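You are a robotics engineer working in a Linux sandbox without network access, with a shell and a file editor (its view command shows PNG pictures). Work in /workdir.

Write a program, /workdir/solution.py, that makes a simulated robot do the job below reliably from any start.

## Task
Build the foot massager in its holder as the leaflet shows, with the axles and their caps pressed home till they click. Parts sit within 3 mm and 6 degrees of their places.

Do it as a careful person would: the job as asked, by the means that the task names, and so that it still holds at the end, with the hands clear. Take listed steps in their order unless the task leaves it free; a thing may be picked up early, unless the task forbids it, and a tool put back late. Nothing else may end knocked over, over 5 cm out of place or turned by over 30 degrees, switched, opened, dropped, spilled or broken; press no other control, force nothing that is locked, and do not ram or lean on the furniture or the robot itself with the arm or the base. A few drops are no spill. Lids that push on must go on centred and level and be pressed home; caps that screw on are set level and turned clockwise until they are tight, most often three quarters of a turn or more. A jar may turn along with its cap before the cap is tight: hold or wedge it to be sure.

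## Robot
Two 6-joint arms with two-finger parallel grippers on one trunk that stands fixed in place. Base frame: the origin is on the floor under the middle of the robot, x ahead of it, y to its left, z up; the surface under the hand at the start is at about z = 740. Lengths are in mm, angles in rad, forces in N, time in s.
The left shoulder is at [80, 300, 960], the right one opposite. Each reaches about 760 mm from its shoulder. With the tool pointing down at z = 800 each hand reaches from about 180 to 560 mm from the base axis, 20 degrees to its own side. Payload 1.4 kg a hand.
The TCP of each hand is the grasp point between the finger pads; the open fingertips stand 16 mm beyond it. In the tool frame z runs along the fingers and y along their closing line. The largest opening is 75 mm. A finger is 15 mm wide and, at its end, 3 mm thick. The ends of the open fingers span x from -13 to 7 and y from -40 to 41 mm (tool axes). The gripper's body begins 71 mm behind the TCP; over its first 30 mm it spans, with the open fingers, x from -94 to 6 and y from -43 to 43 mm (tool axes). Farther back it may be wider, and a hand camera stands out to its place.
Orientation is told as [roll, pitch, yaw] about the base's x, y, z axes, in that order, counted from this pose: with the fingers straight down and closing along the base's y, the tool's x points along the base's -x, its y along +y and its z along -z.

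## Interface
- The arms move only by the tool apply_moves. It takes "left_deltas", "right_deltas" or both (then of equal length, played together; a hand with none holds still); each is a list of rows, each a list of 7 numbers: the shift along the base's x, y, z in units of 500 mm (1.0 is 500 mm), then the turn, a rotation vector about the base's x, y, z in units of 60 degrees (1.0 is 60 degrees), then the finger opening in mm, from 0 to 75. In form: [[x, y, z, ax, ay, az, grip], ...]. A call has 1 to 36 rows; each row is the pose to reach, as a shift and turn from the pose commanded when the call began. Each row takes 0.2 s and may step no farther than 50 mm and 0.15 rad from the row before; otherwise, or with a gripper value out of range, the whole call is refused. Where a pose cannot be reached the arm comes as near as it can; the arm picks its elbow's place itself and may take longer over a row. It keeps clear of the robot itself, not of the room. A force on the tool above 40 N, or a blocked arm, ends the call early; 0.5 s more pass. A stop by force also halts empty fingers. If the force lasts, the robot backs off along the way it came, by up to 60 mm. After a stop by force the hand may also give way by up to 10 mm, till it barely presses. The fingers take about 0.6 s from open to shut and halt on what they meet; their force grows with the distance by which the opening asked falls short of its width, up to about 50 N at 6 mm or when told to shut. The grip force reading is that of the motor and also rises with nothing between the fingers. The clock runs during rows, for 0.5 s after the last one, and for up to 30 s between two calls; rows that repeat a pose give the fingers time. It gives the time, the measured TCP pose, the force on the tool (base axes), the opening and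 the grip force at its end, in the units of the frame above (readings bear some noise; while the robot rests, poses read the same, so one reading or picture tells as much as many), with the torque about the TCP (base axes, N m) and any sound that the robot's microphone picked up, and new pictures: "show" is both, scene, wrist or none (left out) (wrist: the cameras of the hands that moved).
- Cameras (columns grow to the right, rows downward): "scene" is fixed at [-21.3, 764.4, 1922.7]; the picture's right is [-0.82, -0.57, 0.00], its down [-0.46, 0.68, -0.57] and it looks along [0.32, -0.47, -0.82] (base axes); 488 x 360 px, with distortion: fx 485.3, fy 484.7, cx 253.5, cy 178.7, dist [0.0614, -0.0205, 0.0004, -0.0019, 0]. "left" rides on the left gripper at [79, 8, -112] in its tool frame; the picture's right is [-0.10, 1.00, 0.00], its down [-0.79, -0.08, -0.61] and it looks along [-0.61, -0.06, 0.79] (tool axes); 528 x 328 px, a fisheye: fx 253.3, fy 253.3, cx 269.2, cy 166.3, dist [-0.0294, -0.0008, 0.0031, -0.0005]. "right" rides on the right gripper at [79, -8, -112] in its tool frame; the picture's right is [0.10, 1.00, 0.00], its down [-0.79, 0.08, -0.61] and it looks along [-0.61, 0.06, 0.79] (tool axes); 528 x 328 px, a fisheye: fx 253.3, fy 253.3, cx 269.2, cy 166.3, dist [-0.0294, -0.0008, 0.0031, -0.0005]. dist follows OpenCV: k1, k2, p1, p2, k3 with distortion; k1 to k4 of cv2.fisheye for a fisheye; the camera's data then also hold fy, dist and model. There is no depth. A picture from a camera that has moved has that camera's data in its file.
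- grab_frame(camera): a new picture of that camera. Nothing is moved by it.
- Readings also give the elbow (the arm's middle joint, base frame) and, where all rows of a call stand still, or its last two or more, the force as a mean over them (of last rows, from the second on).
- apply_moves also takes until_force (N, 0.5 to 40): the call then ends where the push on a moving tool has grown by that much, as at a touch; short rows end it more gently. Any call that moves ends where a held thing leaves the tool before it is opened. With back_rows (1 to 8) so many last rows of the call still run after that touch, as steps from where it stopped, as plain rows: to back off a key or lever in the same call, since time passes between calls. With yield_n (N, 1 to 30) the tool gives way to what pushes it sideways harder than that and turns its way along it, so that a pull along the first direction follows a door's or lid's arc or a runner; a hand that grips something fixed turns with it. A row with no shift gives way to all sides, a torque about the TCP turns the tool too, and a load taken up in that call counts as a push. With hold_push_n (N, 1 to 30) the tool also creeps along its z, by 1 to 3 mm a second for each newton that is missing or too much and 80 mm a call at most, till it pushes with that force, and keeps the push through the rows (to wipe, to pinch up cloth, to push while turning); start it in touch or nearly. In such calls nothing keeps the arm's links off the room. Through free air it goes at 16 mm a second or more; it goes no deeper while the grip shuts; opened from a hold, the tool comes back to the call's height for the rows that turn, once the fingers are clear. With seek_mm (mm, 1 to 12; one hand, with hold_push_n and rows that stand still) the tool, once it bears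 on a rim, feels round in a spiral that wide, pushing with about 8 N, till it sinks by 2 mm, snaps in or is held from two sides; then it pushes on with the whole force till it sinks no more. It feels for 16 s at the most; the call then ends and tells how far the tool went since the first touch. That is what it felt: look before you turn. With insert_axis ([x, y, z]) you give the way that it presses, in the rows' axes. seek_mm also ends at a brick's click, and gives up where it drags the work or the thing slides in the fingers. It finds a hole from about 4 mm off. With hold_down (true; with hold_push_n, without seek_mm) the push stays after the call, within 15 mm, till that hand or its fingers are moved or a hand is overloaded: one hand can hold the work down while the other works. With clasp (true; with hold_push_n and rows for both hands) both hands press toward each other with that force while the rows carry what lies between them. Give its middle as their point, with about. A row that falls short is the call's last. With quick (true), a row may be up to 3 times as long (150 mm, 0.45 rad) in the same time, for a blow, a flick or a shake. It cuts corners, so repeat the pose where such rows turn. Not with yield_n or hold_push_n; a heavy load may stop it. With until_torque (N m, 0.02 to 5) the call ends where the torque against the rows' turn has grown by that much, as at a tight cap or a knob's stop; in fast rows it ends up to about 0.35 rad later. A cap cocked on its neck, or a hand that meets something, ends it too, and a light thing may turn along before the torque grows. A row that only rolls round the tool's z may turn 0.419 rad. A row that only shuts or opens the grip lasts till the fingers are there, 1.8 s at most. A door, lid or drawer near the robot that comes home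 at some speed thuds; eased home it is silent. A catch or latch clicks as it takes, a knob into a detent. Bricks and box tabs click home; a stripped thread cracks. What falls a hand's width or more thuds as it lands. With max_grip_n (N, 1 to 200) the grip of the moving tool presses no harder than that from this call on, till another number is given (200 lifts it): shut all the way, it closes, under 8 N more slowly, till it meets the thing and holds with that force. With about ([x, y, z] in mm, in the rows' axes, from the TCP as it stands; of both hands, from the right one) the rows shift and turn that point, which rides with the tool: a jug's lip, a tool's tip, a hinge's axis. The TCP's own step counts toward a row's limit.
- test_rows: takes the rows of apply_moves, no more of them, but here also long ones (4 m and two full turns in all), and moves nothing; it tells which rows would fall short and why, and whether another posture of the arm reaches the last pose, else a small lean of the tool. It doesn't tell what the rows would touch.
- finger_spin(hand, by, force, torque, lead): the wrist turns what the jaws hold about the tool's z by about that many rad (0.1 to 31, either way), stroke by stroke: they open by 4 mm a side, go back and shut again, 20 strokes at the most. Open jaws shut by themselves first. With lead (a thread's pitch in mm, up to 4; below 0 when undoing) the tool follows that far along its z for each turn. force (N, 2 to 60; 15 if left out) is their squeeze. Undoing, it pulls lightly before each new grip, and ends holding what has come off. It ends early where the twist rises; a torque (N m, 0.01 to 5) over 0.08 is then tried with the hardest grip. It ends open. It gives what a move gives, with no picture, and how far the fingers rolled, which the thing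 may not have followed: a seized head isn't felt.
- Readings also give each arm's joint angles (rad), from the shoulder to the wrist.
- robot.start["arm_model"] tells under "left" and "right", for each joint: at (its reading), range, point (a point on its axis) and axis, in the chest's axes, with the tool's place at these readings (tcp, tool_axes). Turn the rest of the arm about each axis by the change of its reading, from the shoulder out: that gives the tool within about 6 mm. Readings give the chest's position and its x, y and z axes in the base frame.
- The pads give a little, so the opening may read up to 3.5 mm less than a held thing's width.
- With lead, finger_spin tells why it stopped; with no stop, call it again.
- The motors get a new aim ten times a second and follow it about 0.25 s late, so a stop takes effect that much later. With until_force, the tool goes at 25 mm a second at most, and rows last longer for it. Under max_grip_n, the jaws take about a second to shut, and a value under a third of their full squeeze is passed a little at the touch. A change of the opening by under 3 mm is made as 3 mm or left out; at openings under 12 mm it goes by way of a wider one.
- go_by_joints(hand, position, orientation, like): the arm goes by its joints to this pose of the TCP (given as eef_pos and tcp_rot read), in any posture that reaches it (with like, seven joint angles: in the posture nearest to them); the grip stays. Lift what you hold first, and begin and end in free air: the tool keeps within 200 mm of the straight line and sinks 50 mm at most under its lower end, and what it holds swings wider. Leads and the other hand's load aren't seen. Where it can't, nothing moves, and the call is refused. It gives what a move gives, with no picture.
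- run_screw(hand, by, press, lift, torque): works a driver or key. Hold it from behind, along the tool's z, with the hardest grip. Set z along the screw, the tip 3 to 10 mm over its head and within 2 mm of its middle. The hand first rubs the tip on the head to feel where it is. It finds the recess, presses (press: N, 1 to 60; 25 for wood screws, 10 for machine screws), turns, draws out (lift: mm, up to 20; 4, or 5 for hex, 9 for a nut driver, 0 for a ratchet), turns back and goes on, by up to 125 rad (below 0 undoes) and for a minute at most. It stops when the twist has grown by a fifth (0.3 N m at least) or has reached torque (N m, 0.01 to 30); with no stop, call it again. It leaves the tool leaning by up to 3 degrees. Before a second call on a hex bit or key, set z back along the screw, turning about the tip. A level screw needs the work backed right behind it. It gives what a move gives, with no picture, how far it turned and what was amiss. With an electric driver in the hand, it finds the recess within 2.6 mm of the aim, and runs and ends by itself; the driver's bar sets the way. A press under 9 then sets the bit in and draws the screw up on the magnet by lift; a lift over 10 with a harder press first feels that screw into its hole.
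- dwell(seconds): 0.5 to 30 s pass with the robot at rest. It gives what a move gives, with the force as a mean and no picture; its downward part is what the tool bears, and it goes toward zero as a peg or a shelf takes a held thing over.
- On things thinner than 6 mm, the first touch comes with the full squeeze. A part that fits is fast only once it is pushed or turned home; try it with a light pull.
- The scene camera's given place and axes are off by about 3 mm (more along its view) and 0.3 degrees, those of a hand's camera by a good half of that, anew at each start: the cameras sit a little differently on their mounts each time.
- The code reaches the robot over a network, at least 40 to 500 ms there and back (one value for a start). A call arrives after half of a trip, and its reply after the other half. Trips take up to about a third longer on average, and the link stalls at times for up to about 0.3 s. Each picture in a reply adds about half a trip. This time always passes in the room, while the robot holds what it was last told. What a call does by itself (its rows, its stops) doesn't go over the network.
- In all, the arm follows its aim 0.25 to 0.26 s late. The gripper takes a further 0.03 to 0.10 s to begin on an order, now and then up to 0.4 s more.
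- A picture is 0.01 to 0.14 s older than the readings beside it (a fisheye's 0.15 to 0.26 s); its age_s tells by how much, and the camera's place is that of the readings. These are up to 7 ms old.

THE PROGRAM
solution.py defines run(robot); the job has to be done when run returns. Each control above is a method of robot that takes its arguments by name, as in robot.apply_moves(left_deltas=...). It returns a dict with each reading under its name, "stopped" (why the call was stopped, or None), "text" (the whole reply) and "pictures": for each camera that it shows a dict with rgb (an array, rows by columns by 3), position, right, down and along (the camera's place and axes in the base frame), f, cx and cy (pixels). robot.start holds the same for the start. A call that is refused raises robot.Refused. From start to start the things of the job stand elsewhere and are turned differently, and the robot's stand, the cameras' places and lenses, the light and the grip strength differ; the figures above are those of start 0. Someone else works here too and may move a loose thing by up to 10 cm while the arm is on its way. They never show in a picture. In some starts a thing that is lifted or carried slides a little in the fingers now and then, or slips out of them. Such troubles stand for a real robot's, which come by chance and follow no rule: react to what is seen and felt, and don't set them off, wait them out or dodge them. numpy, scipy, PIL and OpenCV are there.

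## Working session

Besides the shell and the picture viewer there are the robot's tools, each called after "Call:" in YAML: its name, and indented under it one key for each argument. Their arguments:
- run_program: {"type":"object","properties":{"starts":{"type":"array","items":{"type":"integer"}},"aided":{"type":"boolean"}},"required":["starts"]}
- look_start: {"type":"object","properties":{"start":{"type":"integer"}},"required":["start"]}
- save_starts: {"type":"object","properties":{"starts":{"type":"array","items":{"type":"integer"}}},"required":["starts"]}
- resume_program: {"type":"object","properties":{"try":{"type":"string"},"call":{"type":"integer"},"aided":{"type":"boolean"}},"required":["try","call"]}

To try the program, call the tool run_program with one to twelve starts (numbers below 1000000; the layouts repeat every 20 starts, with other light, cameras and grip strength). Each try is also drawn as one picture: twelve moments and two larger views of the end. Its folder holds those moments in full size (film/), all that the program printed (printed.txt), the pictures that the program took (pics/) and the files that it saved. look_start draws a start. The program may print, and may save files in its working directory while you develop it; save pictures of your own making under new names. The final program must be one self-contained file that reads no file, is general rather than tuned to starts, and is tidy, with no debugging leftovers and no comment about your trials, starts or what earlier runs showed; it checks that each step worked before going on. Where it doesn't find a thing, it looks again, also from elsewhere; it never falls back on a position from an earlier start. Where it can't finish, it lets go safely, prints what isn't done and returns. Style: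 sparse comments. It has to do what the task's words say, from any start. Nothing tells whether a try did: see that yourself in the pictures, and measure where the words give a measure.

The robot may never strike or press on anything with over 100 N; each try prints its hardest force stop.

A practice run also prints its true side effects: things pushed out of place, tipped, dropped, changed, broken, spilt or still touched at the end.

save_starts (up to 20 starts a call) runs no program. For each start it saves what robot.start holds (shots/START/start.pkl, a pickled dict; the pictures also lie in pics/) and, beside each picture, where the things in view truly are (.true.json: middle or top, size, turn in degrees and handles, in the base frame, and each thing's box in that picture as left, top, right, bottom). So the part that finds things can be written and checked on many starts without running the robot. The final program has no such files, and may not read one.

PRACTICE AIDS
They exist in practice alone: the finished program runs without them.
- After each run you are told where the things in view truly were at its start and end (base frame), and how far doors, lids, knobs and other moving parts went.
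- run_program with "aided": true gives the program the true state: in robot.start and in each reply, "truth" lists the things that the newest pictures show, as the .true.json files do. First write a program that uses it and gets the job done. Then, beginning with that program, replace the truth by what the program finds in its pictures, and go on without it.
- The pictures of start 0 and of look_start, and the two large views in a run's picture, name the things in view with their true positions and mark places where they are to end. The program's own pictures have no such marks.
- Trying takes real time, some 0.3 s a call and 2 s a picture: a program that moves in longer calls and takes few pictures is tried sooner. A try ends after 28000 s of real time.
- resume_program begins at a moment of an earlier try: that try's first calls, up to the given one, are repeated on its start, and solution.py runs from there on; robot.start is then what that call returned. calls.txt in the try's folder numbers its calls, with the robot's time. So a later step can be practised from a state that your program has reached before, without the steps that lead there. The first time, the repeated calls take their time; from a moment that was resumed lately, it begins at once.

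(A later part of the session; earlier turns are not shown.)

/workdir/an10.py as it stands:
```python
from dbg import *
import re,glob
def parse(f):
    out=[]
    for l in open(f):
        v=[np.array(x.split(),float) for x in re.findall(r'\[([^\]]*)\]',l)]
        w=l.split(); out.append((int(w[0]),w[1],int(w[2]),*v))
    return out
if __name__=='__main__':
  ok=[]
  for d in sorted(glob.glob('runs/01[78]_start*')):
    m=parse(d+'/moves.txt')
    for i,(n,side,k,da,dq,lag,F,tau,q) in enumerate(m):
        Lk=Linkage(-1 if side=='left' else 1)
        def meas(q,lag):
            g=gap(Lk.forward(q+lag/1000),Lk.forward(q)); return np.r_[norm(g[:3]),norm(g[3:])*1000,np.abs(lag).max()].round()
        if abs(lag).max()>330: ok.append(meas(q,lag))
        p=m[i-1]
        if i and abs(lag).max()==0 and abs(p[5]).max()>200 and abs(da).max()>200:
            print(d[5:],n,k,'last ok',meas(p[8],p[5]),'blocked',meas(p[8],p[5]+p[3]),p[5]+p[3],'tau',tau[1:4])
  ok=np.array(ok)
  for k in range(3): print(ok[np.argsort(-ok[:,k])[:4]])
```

Call:
run_program:
  starts: [40,41,42,43,44,45,46,47]

```text
start 40: the program ran to its end; ended at 1618 s after 764 calls; force stops 0; side effects: none; picture: runs/031_start40/film.png
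truly, at the start (base frame, mm): ribbed roller middle [486.0, 265.0, 761.0], turned -11.0 degrees; knobbed roller middle [502.0, 104.0, 761.0], turned -90.0 degrees; ribbed roller middle [475.0, 340.0, 761.0], turned -34.0 degrees; knobbed roller middle [539.0, -27.0, 761.0], turned 24.0 degrees; ribbed roller middle [400.0, 318.0, 761.0], turned -130.0 degrees; knobbed roller middle [559.0, 263.0, 761.0], turned 91.0 degrees; middle rail middle [312.0, 171.0, 747.0], turned 74.0 degrees; knobbed roller middle [468.0, -54.0, 761.0], turned 85.0 degrees; ribbed roller middle [501.0, 477.0, 761.0], turned -17.0 degrees; knobbed roller middle [243.0, -188.0, 761.0], turned 52.0 degrees; ribbed roller middle [307.0, -154.0, 761.0], turned 75.0 degrees; knobbed roller middle [520.0, 183.0, 761.0], turned 90.0 degrees; ribbed roller middle [544.0, 363.0, 761.0], turned -7.0 degrees; end board middle [329.0, 449.0, 749.0], turned -78.0 degrees; wooden axle middle [395.0, -167.0, 860.0], turned -82.0 degrees; wooden axle middle [401.0, -215.0, 860.0], turned -82.0 degrees
truly, at the end (base frame, mm): ribbed roller middle [430.0, 101.0, 827.0], turned -5.0 degrees; knobbed roller middle [430.0, 100.0, 785.0], turned -120.0 degrees; ribbed roller middle [430.0, 100.0, 883.0], turned -134.0 degrees; knobbed roller middle [430.0, 54.0, 827.0], turned 54.0 degrees; ribbed roller middle [430.0, 146.0, 925.0], turned -137.0 degrees; knobbed roller middle [430.0, 147.0, 827.0], turned 40.0 degrees; middle rail middle [430.0, 101.0, 855.0], turned 91.0 degrees; knobbed roller middle [430.0, 147.0, 883.0], turned 56.0 degrees; ribbed roller middle [430.0, 147.0, 785.0], turned -117.0 degrees; knobbed roller middle [430.0, 54.0, 883.0], turned 109.0 degrees; ribbed roller middle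 [430.0, 54.0, 925.0], turned 58.0 degrees; knobbed roller middle [430.0, 101.0, 925.0], turned 90.0 degrees; ribbed roller middle [430.0, 54.0, 785.0], turned -76.0 degrees; end board middle [430.0, 101.0, 955.0], turned 91.0 degrees; axle cap middle [430.0, 146.0, 973.0], turned -31.0 degrees; axle cap middle [430.0, 54.0, 973.0], turned 57.0 degrees
Trying again: the left arm was stopped (stopped in row 31 (left hand): the arm was blocked (forearm on something outside); the commanded pose is now the measured one).
Trying again: the left arm was held back.
Trying again: the right arm was stopped (stopped in row 29 (right hand): the arm was blocked (forearm on something outside); the commanded pose is now the measured one).
DONE

start 41: the program ran to its end; ended at 888 s after 451 calls; force stops 0; side effects: none; picture: runs/031_start41/film.png
truly, at the start (base frame, mm): ribbed roller middle [584.0, 97.0, 761.0], turned 13.0 degrees; knobbed roller middle [259.0, 201.0, 761.0], turned 36.0 degrees; ribbed roller middle [580.0, 187.0, 761.0], turned 168.0 degrees; knobbed roller middle [245.0, -144.0, 761.0], turned 73.0 degrees; ribbed roller middle [469.0, 243.0, 761.0], turned 173.0 degrees; knobbed roller middle [388.0, 305.0, 761.0], turned -28.0 degrees; middle rail middle [279.0, 64.0, 747.0], turned -134.0 degrees; knobbed roller middle [430.0, -114.0, 761.0], turned 96.0 degrees; ribbed roller middle [604.0, 252.0, 761.0], turned 9.0 degrees; knobbed roller middle [550.0, -56.0, 761.0], turned -81.0 degrees; ribbed roller middle [310.0, -175.0, 761.0], turned 87.0 degrees; knobbed roller middle [550.0, 435.0, 761.0], turned -11.0 degrees; ribbed roller middle [381.0, 375.0, 761.0], turned -72.0 degrees; end board middle [261.0,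 432.0, 749.0], turned -67.0 degrees; wooden axle middle [533.0, -152.0, 860.0], turned -58.0 degrees; wooden axle middle [559.0, -192.0, 860.0], turned -58.0 degrees
truly, at the end (base frame, mm): ribbed roller middle [584.0, 97.0, 761.0], turned 13.0 degrees; knobbed roller middle [259.0, 201.0, 761.0], turned 36.0 degrees; ribbed roller middle [580.0, 187.0, 761.0], turned 168.0 degrees; knobbed roller middle [245.0, -144.0, 761.0], turned 73.0 degrees; ribbed roller middle [469.0, 243.0, 761.0], turned 173.0 degrees; knobbed roller middle [388.0, 305.0, 761.0], turned -28.0 degrees; middle rail middle [279.0, 64.0, 747.0], turned -134.0 degrees; knobbed roller middle [379.0, -75.0, 761.0], turned 54.0 degrees; ribbed roller middle [604.0, 252.0, 761.0], turned 9.0 degrees; knobbed roller middle [550.0, -56.0, 761.0], turned -81.0 degrees; ribbed roller middle [310.0, -175.0, 761.0], turned 87.0 degrees; knobbed roller middle [550.0, 435.0, 761.0], turned -11.0 degrees; ribbed roller middle [381.0, 375.0, 761.0], turned -72.0 degrees; end board middle [261.0, 432.0, 749.0], turned -67.0 degrees; wooden axle middle [431.0, 146.0, 862.0], turned -79.0 degrees; wooden axle middle [431.0, 101.0, 862.0], turned 63.0 degrees
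Trying again: the left arm was held back.
Trying again: the left arm was held back.
Trying again: the left arm was held back.
Trying again: the left arm was held back.
Trying again: the left arm was held back.
Trying again: the left arm was held back.
Trying again: the left arm was held back.
Trying again: the left arm was held back.
Trying again: the left arm does not get to its place.
Trying again: the left arm does not get to its place.
Trying again: the left arm does not get to its place.
Trying again: the left arm was held back.
FAILED the axle at -14 mm over hole 1 could not be fitted

start 42: the program ran to its end; ended at 1275 s after 707 calls; force stops 0; side effects: none; picture: runs/031_start42/film.png
truly, at the start (base frame, mm): ribbed roller middle [277.0, 190.0, 761.0], turned 111.0 degrees; knobbed roller middle [214.0, -158.0, 761.0], turned -95.0 degrees; ribbed roller middle [509.0, -26.0, 761.0], turned -156.0 degrees; knobbed roller middle [317.0, -273.0, 761.0], turned -161.0 degrees; ribbed roller middle [323.0, 265.0, 761.0], turned -100.0 degrees; knobbed roller middle [291.0, -122.0, 761.0], turned -23.0 degrees; middle rail middle [242.0, -3.0, 747.0], turned -91.0 degrees; knobbed roller middle [393.0, -406.0, 761.0], turned -62.0 degrees; ribbed roller middle [498.0, 39.0, 761.0], turned -167.0 degrees; knobbed roller middle [480.0, -89.0, 761.0], turned -10.0 degrees; ribbed roller middle [278.0, -350.0, 761.0], turned -133.0 degrees; knobbed roller middle [353.0, 404.0, 761.0], turned 93.0 degrees; ribbed roller middle [355.0, 207.0, 761.0], turned -2.0 degrees; end board middle [230.0, 378.0, 749.0], turned -90.0 degrees; wooden axle middle [462.0, -192.0, 860.0], turned -85.0 degrees; wooden axle middle [466.0, -240.0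, 860.0], turned -85.0 degrees
truly, at the end (base frame, mm): ribbed roller middle [379.0, 95.0, 785.0], turned 137.0 degrees; knobbed roller middle [380.0, 50.0, 925.0], turned -7.0 degrees; ribbed roller middle [380.0, 49.0, 827.0], turned -137.0 degrees; knobbed roller middle [380.0, 4.0, 883.0], turned -156.0 degrees; ribbed roller middle [380.0, 49.0, 883.0], turned -97.0 degrees; knobbed roller middle [380.0, 49.0, 785.0], turned 7.0 degrees; middle rail middle [380.0, 49.0, 855.0], turned -89.0 degrees; knobbed roller middle [379.0, 96.0, 827.0], turned -29.0 degrees; ribbed roller middle [380.0, 4.0, 785.0], turned -179.0 degrees; knobbed roller middle [381.0, 4.0, 827.0], turned 53.0 degrees; ribbed roller middle [381.0, 4.0, 925.0], turned 1.0 degrees; knobbed roller middle [379.0, 96.0, 883.0], turned 81.0 degrees; ribbed roller middle [379.0, 96.0, 925.0], turned -18.0 degrees; end board middle [380.0, 50.0, 955.0], turned 90.0 degrees; axle cap middle [380.0, 4.0, 973.0], turned -24.0 degrees; axle cap middle [380.0, 96.0, 973.0], turned 66.0 degrees
Trying again: the ribbed roller is not where it was.
Trying again: the right arm has no free way.
DONE

start 43: the program ran to its end; ended at 1351 s after 727 calls; force stops 0; side effects: none; picture: runs/031_start43/film.png
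truly, at the start (base frame, mm): ribbed roller middle [395.0, 218.0, 761.0], turned -116.0 degrees; knobbed roller middle [352.0, -389.0, 761.0], turned 58.0 degrees; ribbed roller middle [535.0, -47.0, 761.0], turned 46.0 degrees; knobbed roller middle [545.0, -269.0, 761.0], turned 57.0 degrees; ribbed roller middle [270.0, 295.0, 761.0], turned 82.0 degrees; knobbed roller middle [462.0, 91.0, 761.0], turned -109.0 degrees; middle rail middle [282.0, -159.0, 747.0], turned 171.0 degrees; knobbed roller middle [467.0, -360.0, 761.0], turned 43.0 degrees; ribbed roller middle [570.0, 53.0, 761.0], turned -115.0 degrees; knobbed roller middle [405.0, -552.0, 761.0], turned 143.0 degrees; ribbed roller middle [245.0, -273.0, 761.0], turned 156.0 degrees; knobbed roller middle [511.0, 207.0, 761.0], turned 25.0 degrees; ribbed roller middle [565.0, -165.0, 761.0], turned -37.0 degrees; end board middle [289.0, 132.0, 749.0], turned -102.0 degrees; wooden axle middle [569.0, -350.0, 860.0], turned -79.0 degrees; wooden axle middle [578.0, -397.0, 860.0], turned -79.0 degrees
truly, at the end (base frame, mm): ribbed roller middle [430.0, -147.0, 785.0], turned -139.0 degrees; knobbed roller middle [429.0, -100.0, 925.0], turned -148.0 degrees; ribbed roller middle [430.0, -146.0, 925.0], turned 54.0 degrees; knobbed roller middle [430.0, -147.0, 883.0], turned 138.0 degrees; ribbed roller middle [429.0, -100.0, 883.0], turned 84.0 degrees; knobbed roller middle [429.0, -55.0, 827.0], turned -116.0 degrees; middle rail middle [429.0, -101.0, 855.0], turned 90.0 degrees; knobbed roller middle [430.0, -147.0, 827.0], turned 54.0 degrees; ribbed roller middle [429.0, -101.0, 827.0], turned 180.0 degrees; knobbed roller middle [429.0, -54.0, 883.0], turned -151.0 degrees;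 ribbed roller middle [429.0, -54.0, 925.0], turned -135.0 degrees; knobbed roller middle [430.0, -101.0, 785.0], turned 2.0 degrees; ribbed roller middle [429.0, -55.0, 785.0], turned -9.0 degrees; end board middle [429.0, -100.0, 955.0], turned -90.0 degrees; axle cap middle [430.0, -147.0, 973.0], turned 64.0 degrees; axle cap middle [429.0, -55.0, 973.0], turned -89.0 degrees
Trying again: the axles lean too far for the rail.
Trying again: the ribbed roller is not where it was.
DONE

start 44: the program ran to its end; ended at 1219 s after 703 calls; force stops 0; side effects: none; picture: runs/031_start44/film.png
truly, at the start (base frame, mm): ribbed roller middle [460.0, 92.0, 761.0], turned -59.0 degrees; knobbed roller middle [368.0, -384.0, 761.0], turned 82.0 degrees; ribbed roller middle [501.0, 167.0, 761.0], turned 113.0 degrees; knobbed roller middle [526.0, -256.0, 761.0], turned -128.0 degrees; ribbed roller middle [508.0, 280.0, 761.0], turned -136.0 degrees; knobbed roller middle [535.0, 76.0, 761.0], turned -149.0 degrees; middle rail middle [291.0, -10.0, 747.0], turned -139.0 degrees; knobbed roller middle [259.0, -180.0, 761.0], turned -86.0 degrees; ribbed roller middle [564.0, 151.0, 761.0], turned 165.0 degrees; knobbed roller middle [260.0, -390.0, 761.0], turned 113.0 degrees; ribbed roller middle [362.0, -294.0, 761.0], turned -41.0 degrees; knobbed roller middle [541.0, -66.0, 761.0], turned -6.0 degrees; ribbed roller middle [574.0, -170.0, 761.0], turned -97.0 degrees; end board middle [277.0, 177.0, 749.0], turned -98.0 degrees; wooden axle middle [548.0, -355.0, 860.0], turned -113.0 degrees; wooden axle middle [530.0, -399.0, 860.0], turned -113.0 degrees
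truly, at the end (base frame, mm): ribbed roller middle [429.0, -146.0, 785.0], turned -54.0 degrees; knobbed roller middle [430.0, -54.0, 883.0], turned -143.0 degrees; ribbed roller middle [429.0, -100.0, 827.0], turned 32.0 degrees; knobbed roller middle [429.0, -146.0, 827.0], turned -135.0 degrees; ribbed roller middle [430.0, -55.0, 925.0], turned 139.0 degrees; knobbed roller middle [429.0, -101.0, 785.0], turned 147.0 degrees; middle rail middle [429.0, -100.0, 855.0], turned -90.0 degrees; knobbed roller middle [429.0, -55.0, 827.0], turned -77.0 degrees; ribbed roller middle [429.0, -100.0, 883.0], turned 100.0 degrees; knobbed roller middle [429.0, -100.0, 925.0], turned -95.0 degrees; ribbed roller middle [429.0, -146.0, 925.0], turned 78.0 degrees; knobbed roller middle [429.0, -146.0, 883.0], turned 0.0 degrees; ribbed roller middle [429.0, -54.0, 785.0], turned -74.0 degrees; end board middle [429.0, -100.0, 955.0], turned -90.0 degrees; axle cap middle [429.0, -147.0, 973.0], turned -82.0 degrees; axle cap middle [429.0, -101.0, 973.0], turned -113.0 degrees
Trying again: the left arm has no free way.
DONE

start 45: the program ran to its end; ended at 1285 s after 725 calls; force stops 0; side effects: none; picture: runs/031_start45/film.png
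truly, at the start (base frame, mm): ribbed roller middle [505.0, 246.0, 761.0], turned -95.0 degrees; knobbed roller middle [225.0, 209.0, 761.0], turned 155.0 degrees; ribbed roller middle [425.0, 374.0, 761.0], turned 173.0 degrees; knobbed roller middle [299.0, -186.0, 761.0], turned -77.0 degrees; ribbed roller middle [315.0, 562.0, 761.0], turned 1.0 degrees; knobbed roller middle [354.0, 338.0, 761.0], turned -60.0 degrees; middle rail middle [249.0, 77.0, 747.0], turned 84.0 degrees; knobbed roller middle [369.0, -118.0, 761.0], turned -25.0 degrees; ribbed roller middle [508.0, 123.0, 761.0], turned -29.0 degrees; knobbed roller middle [595.0, -212.0, 761.0], turned -95.0 degrees; ribbed roller middle [533.0, 14.0, 761.0], turned -166.0 degrees; knobbed roller middle [500.0, 532.0, 761.0], turned -125.0 degrees; ribbed roller middle [407.0, 453.0, 761.0], turned -113.0 degrees; end board middle [214.0, 465.0, 749.0], turned 146.0 degrees; wooden axle middle [497.0, -74.0, 860.0], turned -86.0 degrees; wooden axle middle [501.0, -122.0, 860.0], turned -86.0 degrees
truly, at the end (base frame, mm): ribbed roller middle [379.0, 104.0, 785.0], turned -117.0 degrees; knobbed roller middle [379.0, 150.0, 925.0], turned -175.0 degrees; ribbed roller middle [379.0, 197.0, 925.0], turned 171.0 degrees; knobbed roller middle [380.0, 151.0, 785.0], turned -99.0 degrees; ribbed roller middle [379.0, 197.0, 785.0], turned -48.0 degrees; knobbed roller middle [380.0, 104.0, 883.0], turned 175.0 degrees; middle rail middle [379.0, 151.0, 855.0], turned 90.0 degrees; knobbed roller middle [379.0, 197.0, 883.0], turned -51.0 degrees; ribbed roller middle [379.0, 151.0, 883.0], turned 9.0 degrees; knobbed roller middle [379.0, 105.0, 827.0], turned -47.0 degrees; ribbed roller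 middle [379.0, 105.0, 925.0], turned -176.0 degrees; knobbed roller middle [379.0, 197.0, 827.0], turned 178.0 degrees; ribbed roller middle [379.0, 151.0, 827.0], turned -153.0 degrees; end board middle [379.0, 151.0, 955.0], turned -90.0 degrees; axle cap middle [380.0, 105.0, 973.0], turned -126.0 degrees; axle cap middle [379.0, 151.0, 973.0], turned -12.0 degrees
DONE

start 46: the program ran to its end; ended at 1284 s after 759 calls; force stops 0; side effects: none; picture: runs/031_start46/film.png
truly, at the start (base frame, mm): ribbed roller middle [379.0, -276.0, 761.0], turned -6.0 degrees; knobbed roller middle [475.0, -420.0, 761.0], turned -63.0 degrees; ribbed roller middle [296.0, -217.0, 761.0], turned 63.0 degrees; knobbed roller middle [374.0, -352.0, 761.0], turned -18.0 degrees; ribbed roller middle [515.0, 194.0, 761.0], turned -74.0 degrees; knobbed roller middle [347.0, -132.0, 761.0], turned 124.0 degrees; middle rail middle [627.0, -288.0, 747.0], turned 63.0 degrees; knobbed roller middle [344.0, -593.0, 761.0], turned 109.0 degrees; ribbed roller middle [562.0, 80.0, 761.0], turned -149.0 degrees; knobbed roller middle [576.0, -460.0, 761.0], turned 172.0 degrees; ribbed roller middle [444.0, -617.0, 761.0], turned -33.0 degrees; knobbed roller middle [516.0, -90.0, 761.0], turned 18.0 degrees; ribbed roller middle [610.0, -20.0, 761.0], turned -19.0 degrees; end board middle [401.0, 53.0, 749.0], turned -142.0 degrees; wooden axle middle [529.0, -526.0, 860.0], turned -88.0 degrees; wooden axle middle [531.0, -574.0, 860.0], turned -88.0 degrees
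truly, at the end (base frame, mm): ribbed roller middle [479.0, -250.0, 827.0], turned 99.0 degrees; knobbed roller middle [479.0, -250.0, 785.0], turned -35.0 degrees; ribbed roller middle [479.0, -250.0, 883.0], turned 40.0 degrees; knobbed roller middle [479.0, -204.0, 883.0], turned -18.0 degrees; ribbed roller middle [479.0, -296.0, 925.0], turned -43.0 degrees; knobbed roller middle [479.0, -296.0, 827.0], turned 89.0 degrees; middle rail middle [479.0, -250.0, 855.0], turned 90.0 degrees; knobbed roller middle [479.0, -204.0, 827.0], turned 164.0 degrees; ribbed roller middle [478.0, -204.0, 925.0], turned -140.0 degrees; knobbed roller middle [479.0, -250.0, 925.0], turned 178.0 degrees; ribbed roller middle [479.0, -204.0, 785.0], turned 27.0 degrees; knobbed roller middle [479.0, -296.0, 883.0], turned 79.0 degrees; ribbed roller middle [479.0, -296.0, 785.0], turned 26.0 degrees; end board middle [479.0, -251.0, 955.0], turned -90.0 degrees; axle cap middle [479.0, -250.0, 973.0], turned 173.0 degrees; axle cap middle [479.0, -296.0, 973.0], turned 58.0 degrees
DONE

start 47: the program ran to its end; ended at 1576 s after 907 calls; force stops 0; side effects: none; picture: runs/031_start47/film.png
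truly, at the start (base frame, mm): ribbed roller middle [658.0, -38.0, 761.0], turned 82.0 degrees; knobbed roller middle [487.0, -350.0, 761.0], turned -149.0 degrees; ribbed roller middle [551.0, 233.0, 761.0], turned 113.0 degrees; knobbed roller middle [478.0, -82.0, 761.0], turned -146.0 degrees; ribbed roller middle [433.0, 255.0, 761.0], turned -77.0 degrees; knobbed roller middle [639.0, 197.0, 761.0], turned 135.0 degrees; middle rail middle [386.0, 34.0, 747.0], turned -133.0 degrees; knobbed roller middle [422.0, -240.0, 761.0], turned -81.0 degrees; ribbed roller middle [369.0, 199.0, 761.0], turned 94.0 degrees; knobbed roller middle [400.0, -116.0, 761.0], turned -20.0 degrees; ribbed roller middle [630.0, 117.0, 761.0], turned -99.0 degrees; knobbed roller middle [555.0, 301.0, 761.0], turned -137.0 degrees; ribbed roller middle [415.0, 407.0, 761.0], turned 159.0 degrees; end board middle [598.0, 427.0, 749.0], turned 153.0 degrees; wooden axle middle [623.0, -203.0, 860.0], turned -84.0 degrees; wooden axle middle [628.0, -250.0, 860.0], turned -84.0 degrees
truly, at the end (base frame, mm): ribbed roller middle [529.0, 5.0, 925.0], turned 104.0 degrees; knobbed roller middle [530.0, 96.0, 883.0], turned -63.0 degrees; ribbed roller middle [530.0, 96.0, 785.0], turned 89.0 degrees; knobbed roller middle [529.0, 4.0, 827.0], turned -172.0 degrees; ribbed roller middle [529.0, 51.0, 827.0], turned 171.0 degrees; knobbed roller middle [529.0, 50.0, 785.0], turned 118.0 degrees; middle rail middle [530.0, 51.0, 855.0], turned 89.0 degrees; knobbed roller middle [530.0, 97.0, 827.0], turned -106.0 degrees; ribbed roller middle [529.0, 4.0, 785.0], turned 142.0 degrees; knobbed roller middle [529.0, 4.0, 883.0], turned -137.0 degrees; ribbed roller middle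 [530.0, 96.0, 925.0], turned -88.0 degrees; knobbed roller middle [530.0, 51.0, 925.0], turned 166.0 degrees; ribbed roller middle [530.0, 51.0, 883.0], turned 22.0 degrees; end board middle [529.0, 51.0, 955.0], turned 90.0 degrees; axle cap middle [530.0, 50.0, 973.0], turned -66.0 degrees; axle cap middle [530.0, 96.0, 973.0], turned -47.0 degrees
Trying again: the left arm was stopped (stopped in row 1 (left hand): the held thing left the tool; the commanded pose is now the measured one).
DONE
```

```bash
cd /workdir && cp -r src src_031 && cat lg.py mv.py off.py | head -80 && python3 lg.py 31 41 | grep -v registered | tail -90
```

```text
import sys,re
run,s=sys.argv[1],sys.argv[2]; a=int(sys.argv[3]) if len(sys.argv)>3 else 0; b=int(sys.argv[4]) if len(sys.argv)>4 else 99999
opts=sys.argv[5] if len(sys.argv)>5 else ''
n=0
for l in open(f'/workdir/runs/{int(run):03d}_start{s}/log.txt'):
    m=re.search(r'#(\d+)|CHECKPOINT (\d+)',l)
    if m: n=int(m.group(1) or m.group(2))
    if not a<=n<=b: continue
    l=re.sub(r"'stops so far(: \d+)?',? ?",'',l)
    if l.rstrip().endswith(' []'): continue
    if l.startswith('  look') and 'l' not in opts: continue
    if l.startswith('  settle') and 's' not in opts: continue
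    if l.startswith('    ') and not l.startswith('   #'): continue
    if 'heard: thud' in l and len(l)<28 and 't' not in opts: continue
    if l.startswith(('  width','CHECK')) and 'q' in opts: continue
    print(re.sub(r' +',' ',l.rstrip())[:230])
import sys
from an10 import *
m=parse(f'runs/{int(sys.argv[1]):03d}_start{sys.argv[2]}/moves.txt')
for n,side,k,da,dq,lag,F,tau,q in m:
    if int(sys.argv[3])<=n<=int(sys.argv[4]):
        Lk=Linkage(-1 if side=='left' else 1); f=Lk.forward(q)
        print(n,side[0],k,'dq',dq.round().astype(int),'lag',lag.astype(int),'dTCP',(Lk.jacobian(q)@dq/1000)[:3].round(1),'F',F)
# offline access to a run: pictures by call number, checkpoints
from dbg import *
import glob,re,os
KINDS = dict(RIBBED=RIBBED, KNOBBED=KNOBBED, END=END, RAIL=RAIL, CAP=CAP, AXLE=AXLE, HOLDER=HOLDER, STAND=STAND, LEAFLET=LEAFLET)
def restore(path, robot=None):
    root, table, n = pickle.load(open(path, 'rb'))
    objs = {k: object.__new__(getattr(L,c)) for k, (c, _) in table.items()}
    def dec(e): return KINDS[e[1]] if e[0] == 'kind' else robot if e[0] == 'robot' else objs[e[1]] if e[0] == 'obj' else [dec(v) for v in e[1]] if e[0] == 'list' else e[1]
    for k, (c, v) in table.items(): vars(objs[k]).update({a: dec(b) for a, b in v.items()})
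    job=dec(root)
    if hasattr(job,'work'):
        job.holder=job.work.parent; job.failures=0; job.seats=[s for st in job.steps for s in st]
        for t in job.map.things:
            t.tries=0
            if t.parent is job.work: t.parent=job.holder
    return job
class Run:
    def __init__(s,run,start):
        s.dir=f'/workdir/runs/{int(run):03d}_start{start}'
        grabs=[int(l.split()[0]) for l in open(s.dir+'/calls.txt') if 'grab_frame' in l]
        pics=sorted([f for f in glob.glob(s.dir+'/pics/*.png') if '/000_' not in f],key=lambda f:int(os.path.basename(f).split('_')[0]))
        s.pics=dict(zip(grabs[-len(pics):],pics)); s.states=sorted(int(f[-8:-4]) for f in glob.glob(s.dir+'/state*.pkl'))
        from an10 import parse
        s.moves=parse(s.dir+'/moves.txt')
    def cam(s,n): return s.pics[n].split('_')[-1][:-4]
    def pic(s,n):
        p=json.load(open(s.pics[n][:-3]+'json')); p['rgb']=cv2.imread(s.pics[n])[...,::-1].copy(); return p
    def job(s,n): return restore(s.dir+'/state%04d.pkl'%max(k for k in s.states if k<=n))
    def pose_arms(s,job,n):
        for arm in job.arms:
            m=[m for m in s.moves if m[1]==arm.side and m[0]<=n]
            if m:
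                arm.aim=m[-1][8]+m[-1][5]/1000; arm.lag=m[-1][5]/1000; arm.reckon(arm.forward(m[-1][8]),m[-1][8])
    def view(s,job,n):
        p=s.pic(n); c=s.cam(n)
        if c=='scene': return View(p,job.scene,np.eye(4))
        arm=job.arms[c=='right']; reading=camera_frame(p)@inverse(arm.camera); q=arm.backward(reading)
        arm.aim=q+getattr(arm,'lag',0); arm.wobble*=0; arm.reckon(reading,q)
        job.map.fade(arm.index[-6:],0); job.map.loosen(arm,np.r_[0*FAULT_SPREAD,WOBBLE])
        return View(p,arm,arm.camera)
 MAP #5 19
 MAP #7 +cap[ 366. -290.]
 MAP #9 +end[ 575. -184.] +rib[ 570. -256.]
 MAP #19 -end[ 574. -185.]
 MAP #24 +end[ 588. -217.] +rib[ 680. -432.]
 MAP #41 -end[ 588. -216.]
 MAP #48 +axl[ 541. -221.] +axl[ 508. -187.] +axl[ 541. -221.] +axl[ 575. -256.] -rib[ 505. -156.]
SURVEY #48 {'holder': 1, 'stand': 1, 'board': 2, 'roller': 14, 'cap': 3, 'axle': 3, 'leaflet': 1} 8
CHECKPOINT 48 clock 114.3 wall 116 cpu 15
PLAN #49 the axle at -14 mm over hole 3 left [ 508. -187. 748.] [ 0.62 -0.63 -0.47]
 MAP #52 -rib[ 678. -431.]
 width 8.8 in hand [86.4 -0.11 55.36] [-0.86 0.01 -0.51] 0.22
 dipped #74 [-0.8 2. -5.9] [-0.8 2. ] F [-3.1 0.9 4.7]
 pressed #79 False [42] [-0.8 1.5 -9.4] [-0.8 1.5] 0.0 F [0.2 1.1 0.2]
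 #81 ['heard: snap']
 pressed #82 True [42] [ -1.6 2.1 -14.2] [-1.6 2.1] 0.2 F [0.2 0.9 0.9]
CHECKPOINT 84 clock 189.9 wall 212 cpu 20
PLAN #85 the axle at -14 mm over hole 2 left [ 539. -221. 748.] [ 0.47 -0.79 -0.39]
 width 8.5 in hand [81.95 -0.11 37.93] [-0.92 0.01 -0.4 ] 0.22
 dipped #120 [ 1.6 -0.1 -6. ] [ 1.6 -0.1] F [-1.2 4.8 4.8]
 pressed #125 False [40] [-0.4 0.5 -9.9] [-0.4 0.5] 0.7 F [ 0.7 -1.8 -0.5]
 #127 ['heard: snap']
 pressed #128 True [40] [ -1. 1.4 -14.5] [-1. 1.4] 1.2 F [1.2 0.4 0.3]
CHECKPOINT 130 clock 282.7 wall 361 cpu 27
 MAP #131 -axl[ 559. -262.] -rib[ 569. -257.] -axl[ 531. -224.]
 MAP #137 +axl[ 497. -207.] +axl[ 526. -245.]
PLAN #137 the axle at -14 mm over hole 1 left [ 526. -245. 748.] [ 0.54 -0.73 -0.4 ]
 width 8.8 in hand [94.59 -0.82 44.85] [-0.93 0.01 -0.36] 0.49
SAY Trying again: the left arm was held back.
CHECKPOINT 159 clock 359.2 wall 443 cpu 33
SAY Trying again: the left arm was held back.
CHECKPOINT 165 clock 369.3 wall 456 cpu 33
SAY Trying again: the left arm was held back.
CHECKPOINT 171 clock 379.4 wall 471 cpu 33
SAY Trying again: the left arm was held back.
CHECKPOINT 177 clock 389.8 wall 483 cpu 34
SAY Trying again: the left arm was held back.
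CHECKPOINT 183 clock 400.1 wall 498 cpu 34
SAY Trying again: the left arm was held back.
CHECKPOINT 189 clock 411.1 wall 512 cpu 34
SAY Trying again: the left arm was held back.
CHECKPOINT 195 clock 422.0 wall 529 cpu 35
SAY Trying again: the left arm was held back.
CHECKPOINT 201 clock 432.8 wall 548 cpu 36
 dipped #275 [ 0.3 1.5 -1.2] [0.3 1.5] F [-2.2 2.6 4.7]
 pressed #280 False [42] [-0. -0.1 -0.7] [-0. -0.1] 0.7 F [-0.7 -3.1 2.8]
SAY Trying again: the left arm does not get to its place.
CHECKPOINT 306 clock 618.4 wall 856 cpu 46
 dipped #372 [-2.5 -0.2 4.5] [-2.5 -0.2] F [-2. 3.8 5.7]
 pressed #377 False [42] [-2.8 -0.5 5.4] [-2.8 -0.5] 1.5 F [ 0.6 -1.5 1.7]
SAY Trying again: the left arm does not get to its place.
CHECKPOINT 403 clock 786.8 wall 1145 cpu 55
SAY Trying again: the left arm does not get to its place.
CHECKPOINT 430 clock 835.0 wall 1219 cpu 59
SAY Trying again: the left arm was held back.
Traceback (most recent call last):
 File "solution.py", line 2298, in run
 File "solution.py", line 2116, in build
 File "solution.py", line 2073, in mount
<run_path>.Trouble: the axle at -14 mm over hole 1 could not be fitted

SAY FAILED the axle at -14 mm over hole 1 could not be fitted
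END wall 1282 cpu 64
```

View /workdir/runs/031_start41/film.png

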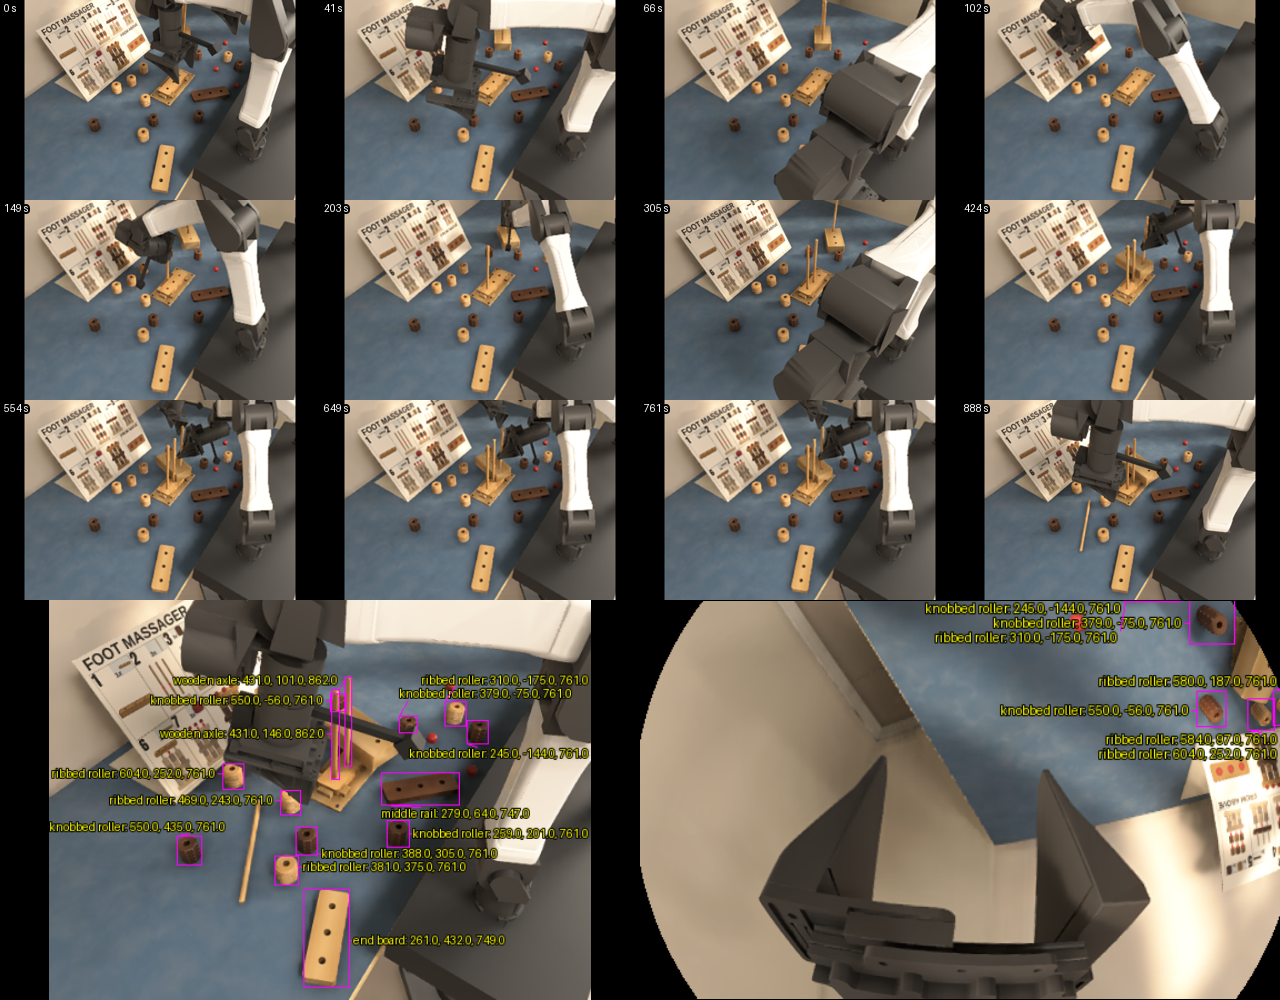

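```bash
cd /workdir && python3 lg.py 31 41 128 170 ls | head -70; python3 mv.py 31 41 137 165; ls runs/031_start41/o1[3-6]*; cat mont.py
```

```text
 pressed #128 True [40] [ -1. 1.4 -14.5] [-1. 1.4] 1.2 F [1.2 0.4 0.3]
CHECKPOINT 130 clock 282.7 wall 361 cpu 27
 look #131 scene moved [0.2 0. 0.4] 0.03deg sup 999698930459949994003995 0.6s
 MAP #131 -axl[ 559. -262.] -rib[ 569. -257.] -axl[ 531. -224.]
 look #134 scene moved [ 0.1 -0. 0.2] 0.01deg sup 999999985399989994099 0.5s
 look #137 scene moved [ 0. -0. 0.2] 0.01deg sup 059009904509909994099 0.5s
 MAP #137 +axl[ 497. -207.] +axl[ 526. -245.]
PLAN #137 the axle at -14 mm over hole 1 left [ 526. -245. 748.] [ 0.54 -0.73 -0.4 ]
 look #141 left moved [-0.1 0. 0.3] 0.20deg sup 0899 0.3s
 registered left [-4.2 3.9 1.6] [-1. -1. 1.]
 look #143 left moved [-0.8 -0.5 1. ] 0.12deg sup 099 0.3s
 settle #148 4 4 calls [ 2.6 -2.2 3.3 -0.1 -0.5 0.3] -> [ 0.2 0.3 -1.6 0.6 0.4 0. ]
 look #150 left moved [ 0.4 0.8 -0.7] 0.09deg sup 094 load [94.6 -0.8 44.9] [-53.1 0.5 -20.7] 0.49 0.2s
 width 8.8 in hand [94.59 -0.82 44.85] [-0.93 0.01 -0.36] 0.49
SAY Trying again: the left arm was held back.
CHECKPOINT 159 clock 359.2 wall 443 cpu 33
SAY Trying again: the left arm was held back.
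CHECKPOINT 165 clock 369.3 wall 456 cpu 33
SAY Trying again: the left arm was held back.
138 r 8 dq [-803  -16    2   17   17   16] lag [ -1 -16  -1   9  11  16] dTCP [ -97.8 -192.     3.4] F [ 0.  -0.8 -1.7]
139 l 22 dq [1314  570 -171 -941  -23  -15] lag [  6  22 -25 -25 -12 -15] dTCP [ 282.8 -700.4 -102.7] F [-5.8  0.1 -0.7]
140 l 21 dq [ 965  398 -121 -689  -10   -2] lag [  2  41 -33 -29 -16 -15] dTCP [-444.2 -482.3  -63.3] F [-4.5  3.9  1.1]
142 l 4 dq [   4  188 -319  158   15    2] lag [  9  40 -35  28  22   1] dTCP [ 16.8 -20.6 -18.9] F [-5.9  8.1  0.7]
144 l 9 dq [   1  100 -189  103    0    0] lag [  8  49 -56  46  24  -2] dTCP [ 6.7 -9.  -5.5] F [-6.4  8.7  0.1]
145 l 5 dq [ -3   0  10 -28   0   0] lag [  3   0 -10  10   5   0] dTCP [ 3.  -0.1  1.4] F [ 2.1 -2.8 -0.8]
146 l 5 dq [-2  0  2 -1 -3  0] lag [ 2  0 -8  1 -1  0] dTCP [ 0.5  0.6 -0.2] F [ 2.9 -4.3 -0.5]
147 l 5 dq [3 0 0 0 9 0] lag [ 1  0 -6  0  0  0] dTCP [-0.6 -0.4 -0.2] F [ 0.3 -0.8  0.1]
148 l 5 dq [  0   0 -16  12   0   0] lag [ 0  0  4 -3  0  0] dTCP [ 0.7 -0.9  4.4] F [ 1.  -2.3 -0.2]
149 l 1 dq [0 0 0 0 0 0] lag [ 0  0  4 -2  0  0] dTCP [ 0.1 -0.1  0.2] F [ 3.8 -4.9  1. ]
151 l 9 dq [ -7 -13 -93 208  -2  -2] lag [ -4 -74 -34 -19   1   1] dTCP [-5.8 14.2 10.1] F [-1.3 -0.1 -5.6]
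152 l 12 dq [  6  -3  12 -14   2   0] lag [  9 -72 -45 -69  -1   2] dTCP [-3.1 -2.9 -0.6] F [ 1.2 -1.9 -6.1]
153 l 10 dq [  1  -5  -4 -13  -2  -1] lag [  8 -67 -41 -57   1   3] dTCP [ 1.  -2.8  7.4] F [ 7.7 -7.9 -5.3]
154 l 20 dq [  80 -456  606 1156 1180 1838] lag [  6 -47  -1   6  89  44] dTCP [-37.7 223.3 237.6] F [ 2.2 -7.1 -3.6]
155 l 3 dq [ -2  -3  12 -18 -30 -10] lag [  2   3 -12  18  30   9] dTCP [-2.7 -0.8 -5.7] F [-0.4  1.3 -3.1]
156 l 1 dq [ -1   0   1  -3 -30  -3] lag [ 1  0 -1  3 31  3] dTCP [-2.9 -1.2 -4. ] F [-0.4  1.  -2.5]
157 l 6 dq [ -6 -14 -85 123 -32 -20] lag [ -6 -49 -39  31  29  -5] dTCP [-4.8  4.1 23.9] F [-1.   0.  -5.5]
158 l 4 dq [ 5  0 -5 14 -2 24] lag [ -1 -50 -34  17  55  15] dTCP [-1.8 -1.2  1.1] F [-0.3  0.9 -4.9]
159 l 4 dq [ -6   0  -1   0   0 -24] lag [ -6 -49 -33  -3  55  -5] dTCP [1.  2.5 0.4] F [ 0.4 -1.7 -5.5]
160 l 3 dq [  9   6  65 -81  96  60] lag [  6  -6  11 -30  88  18] dTCP [ 8.6 -0.9 -6.1] F [ 0.9 -2.3 -1.2]
161 l 1 dq [  0  -3  11 -16 -29 -10] lag [  0   3 -11  16  29  10] dTCP [-2.9 -1.1 -5.3] F [-0.2  0.8 -2.2]
162 l 1 dq [ -2  -2   2  -4 -32  -4] lag [ 2  2 -2  4 32  4] dTCP [-2.9 -0.9 -3.9] F [-0.3  2.6 -1.9]
163 l 6 dq [  -6   -2 -100  132  -32  -18] lag [ -6 -57 -30  25  28  -7] dTCP [-4.2  3.9 22.9] F [-0.8 -0.8 -7. ]
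164 l 4 dq [  6 -10  -3   8  -2  17] lag [  7 -47 -27  17  54  20] dTCP [-1.7 -2.3  4.6] F [ 1.2 -3.  -4.1]
165 l 3 dq [-3 -3  0  0  0 -2] lag [  1 -44 -27  -2  54  -1] dTCP [0.8 1.  1.3] F [-0.6  0.4 -5.6]
runs/031_start41/o131_scene.jpg
runs/031_start41/o134_scene.jpg
runs/031_start41/o137_scene.jpg
runs/031_start41/o141_left.jpg
runs/031_start41/o143_left.jpg
runs/031_start41/o150_left.jpg
import sys,cv2,numpy as np,os
def mont(files,out,cols=2,scale=1.5):
    ims=[]
    for f in files:
        im=cv2.imread(f) if isinstance(f,str) else f
        if scale!=1: im=cv2.resize(im,None,fx=scale,fy=scale,interpolation=cv2.INTER_CUBIC if scale>1 else cv2.INTER_AREA)
        if isinstance(f,str): cv2.putText(im,os.path.basename(f)[:-4],(5,15),0,.5,(0,255,0),1)
        ims.append(im)
    h=max(i.shape[0] for i in ims); w=max(i.shape[1] for i in ims)
    rows=(len(ims)+cols-1)//cols
    M=np.zeros((rows*h,cols*w,3),np.uint8)
    for k,i in enumerate(ims): M[k//cols*h:k//cols*h+i.shape[0],k%cols*w:k%cols*w+i.shape[1]]=i
    cv2.imwrite(out,M)
if __name__=='__main__':
    mont(sys.argv[4:],sys.argv[1],int(sys.argv[2]),float(sys.argv[3]))
```

```bash
cd /workdir && python3 mont.py v/m.png 2 0.7 runs/031_start41/o131_scene.jpg runs/031_start41/o137_scene.jpg runs/031_start41/o141_left.jpg runs/031_start41/o143_left.jpg runs/031_start41/o150_left.jpg runs/031_start41/o098_left.jpg; ls runs/031_start41/o0[5-9]*
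```

```text
runs/031_start41/o052_left.jpg
runs/031_start41/o054_left.jpg
runs/031_start41/o058_left.jpg
runs/031_start41/o065_left.jpg
runs/031_start41/o065_right.jpg
runs/031_start41/o069_left.jpg
runs/031_start41/o069_right.jpg
runs/031_start41/o085_scene.jpg
runs/031_start41/o088_left.jpg
runs/031_start41/o090_left.jpg
runs/031_start41/o094_left.jpg[ WARN:0@0.062] global loadsave.cpp:275 findDecoder imread_('runs/031_start41/o098_left.jpg'): can't open/read file: check file path/integrity
Traceback (most recent call last):
  File "/workdir/mont.py", line 15, in <module>
    mont(sys.argv[4:],sys.argv[1],int(sys.argv[2]),float(sys.argv[3]))
    ~~~~^^^^^^^^^^^^^^^^^^^^^^^^^^^^^^^^^^^^^^^^^^^^^^^^^^^^^^^^^^^^^^
  File "/workdir/mont.py", line 6, in mont
    if scale!=1: im=cv2.resize(im,None,fx=scale,fy=scale,interpolation=cv2.INTER_CUBIC if scale>1 else cv2.INTER_AREA)
                    ~~~~~~~~~~^^^^^^^^^^^^^^^^^^^^^^^^^^^^^^^^^^^^^^^^^^^^^^^^^^^^^^^^^^^^^^^^^^^^^^^^^^^^^^^^^^^^^^^^
cv2.error: OpenCV(4.12.0) /io/opencv/modules/imgproc/src/resize.cpp:4208: error: (-215:Assertion failed) !ssize.empty() in function 'resize'
```

```bash
cd /workdir && python3 mont.py v/m.png 2 0.7 runs/031_start41/o131_scene.jpg runs/031_start41/o137_scene.jpg runs/031_start41/o141_left.jpg runs/031_start41/o143_left.jpg runs/031_start41/o150_left.jpg runs/031_start41/o094_left.jpg; python3 mv.py 31 41 52 62; python3 mv.py 31 41 88 100
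```

```text
53 l 4 dq [ -13  146 -186   78   -7  -12] lag [ -8  29 -23  27 -20 -16] dTCP [ 20.9 -12.4 -28.5] F [-6.2  5.7  1. ]
55 l 8 dq [ -3  55 -84  36  -4   2] lag [ -9  27 -12  11 -17   4] dTCP [ 7.7 -7.3 -6.3] F [-7.5  5.7  0.4]
56 l 5 dq [  1  -1  -1 -12   4   2] lag [-1  1  1 -6  4  1] dTCP [ 1.2 -1.9  3.8] F [ 1.4 -2.4 -0.5]
57 l 1 dq [0 0 0 2 3 0] lag [-2  2  2 -8  1  1] dTCP [0.  0.2 0.1] F [ 1.9 -0.9 -0.1]
59 l 8 dq [ -6 -74 -66 161  -3  -2] lag [ -5 -42 -19  20   2   1] dTCP [-1.2  6.4 45.1] F [-0.4 -0.5 -3. ]
60 l 2 dq [  7   1  -2 -19   5   0] lag [  9 -42   3 -28  17   0] dTCP [-1.  -4.8  4.1] F [ 3.8 -3.5 -0.4]
61 l 15 dq [ -757  -507   567   867 -1062 -1408] lag [ -6 -24  13  32 -35 -37] dTCP [-175.7  177.7  125.4] F [ 4.6  0.  -0.1]
62 r 20 dq [ 1012   670   616 -1716  -644  1342] lag [  4  18  10 -26 -13  18] dTCP [-453.6  296.5 -118.7] F [0.7 0.  2.5]
89 l 3 dq [  15  158 -225   96   16   12] lag [  6  32 -30  30  22  17] dTCP [  8.8 -20.6 -28.5] F [-6.5  6.9  0.6]
91 l 7 dq [   0   63 -104   50    9   -1] lag [  9  32 -22  23  21   0] dTCP [ 7.1 -5.6 -7.3] F [-7.1  7.2  1.5]
92 l 5 dq [ -2   0  -4 -19  -5  -2] lag [ 2  0  4 -1  2  2] dTCP [ 2.6 -1.9  5.8] F [ 0.7 -1.8  1. ]
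93 l 1 dq [ 0 -1  1  0  0  0] lag [2 1 3 0 2 2] dTCP [-0.1  0.2 -0.1] F [ 3.3 -2.4  0.4]
95 l 9 dq [ -1 -50 -20 166  -2   0] lag [  2 -70 -46  -3   0   0] dTCP [-9.6 10.8 10.4] F [ 0.2 -0.7 -6.1]
96 l 8 dq [-2  0 -4  1  0 -1] lag [  1 -69 -42 -68   0   1] dTCP [1.5 0.3 1.8] F [-0.3 -0.2 -5.4]
97 l 9 dq [ 3 -2 -1  0  2  0] lag [  8 -67 -41 -68  -1   1] dTCP [-1.1 -1.7  2. ] F [ 1.9 -1.1 -4.8]
98 l 23 dq [  72 -578  677  981 1404 1617] lag [  9 -32  18  21  33  27] dTCP [-82.2 269.5 244. ] F [ 2.6 -4.3 -0.8]
99 r 21 dq [ 705  815 -241 -986 -499 -684] lag [  2  26 -24 -47   8   2] dTCP [  36.7  482.4 -215.6] F [-8.  -1.3 -0.7]
100 r 1 dq [-1 -1  0  0 -1  0] lag [1 1 0 0 1 0] dTCP [ 0.1 -0.2  0.5] F [-0.8  0.2 -1.3]
```

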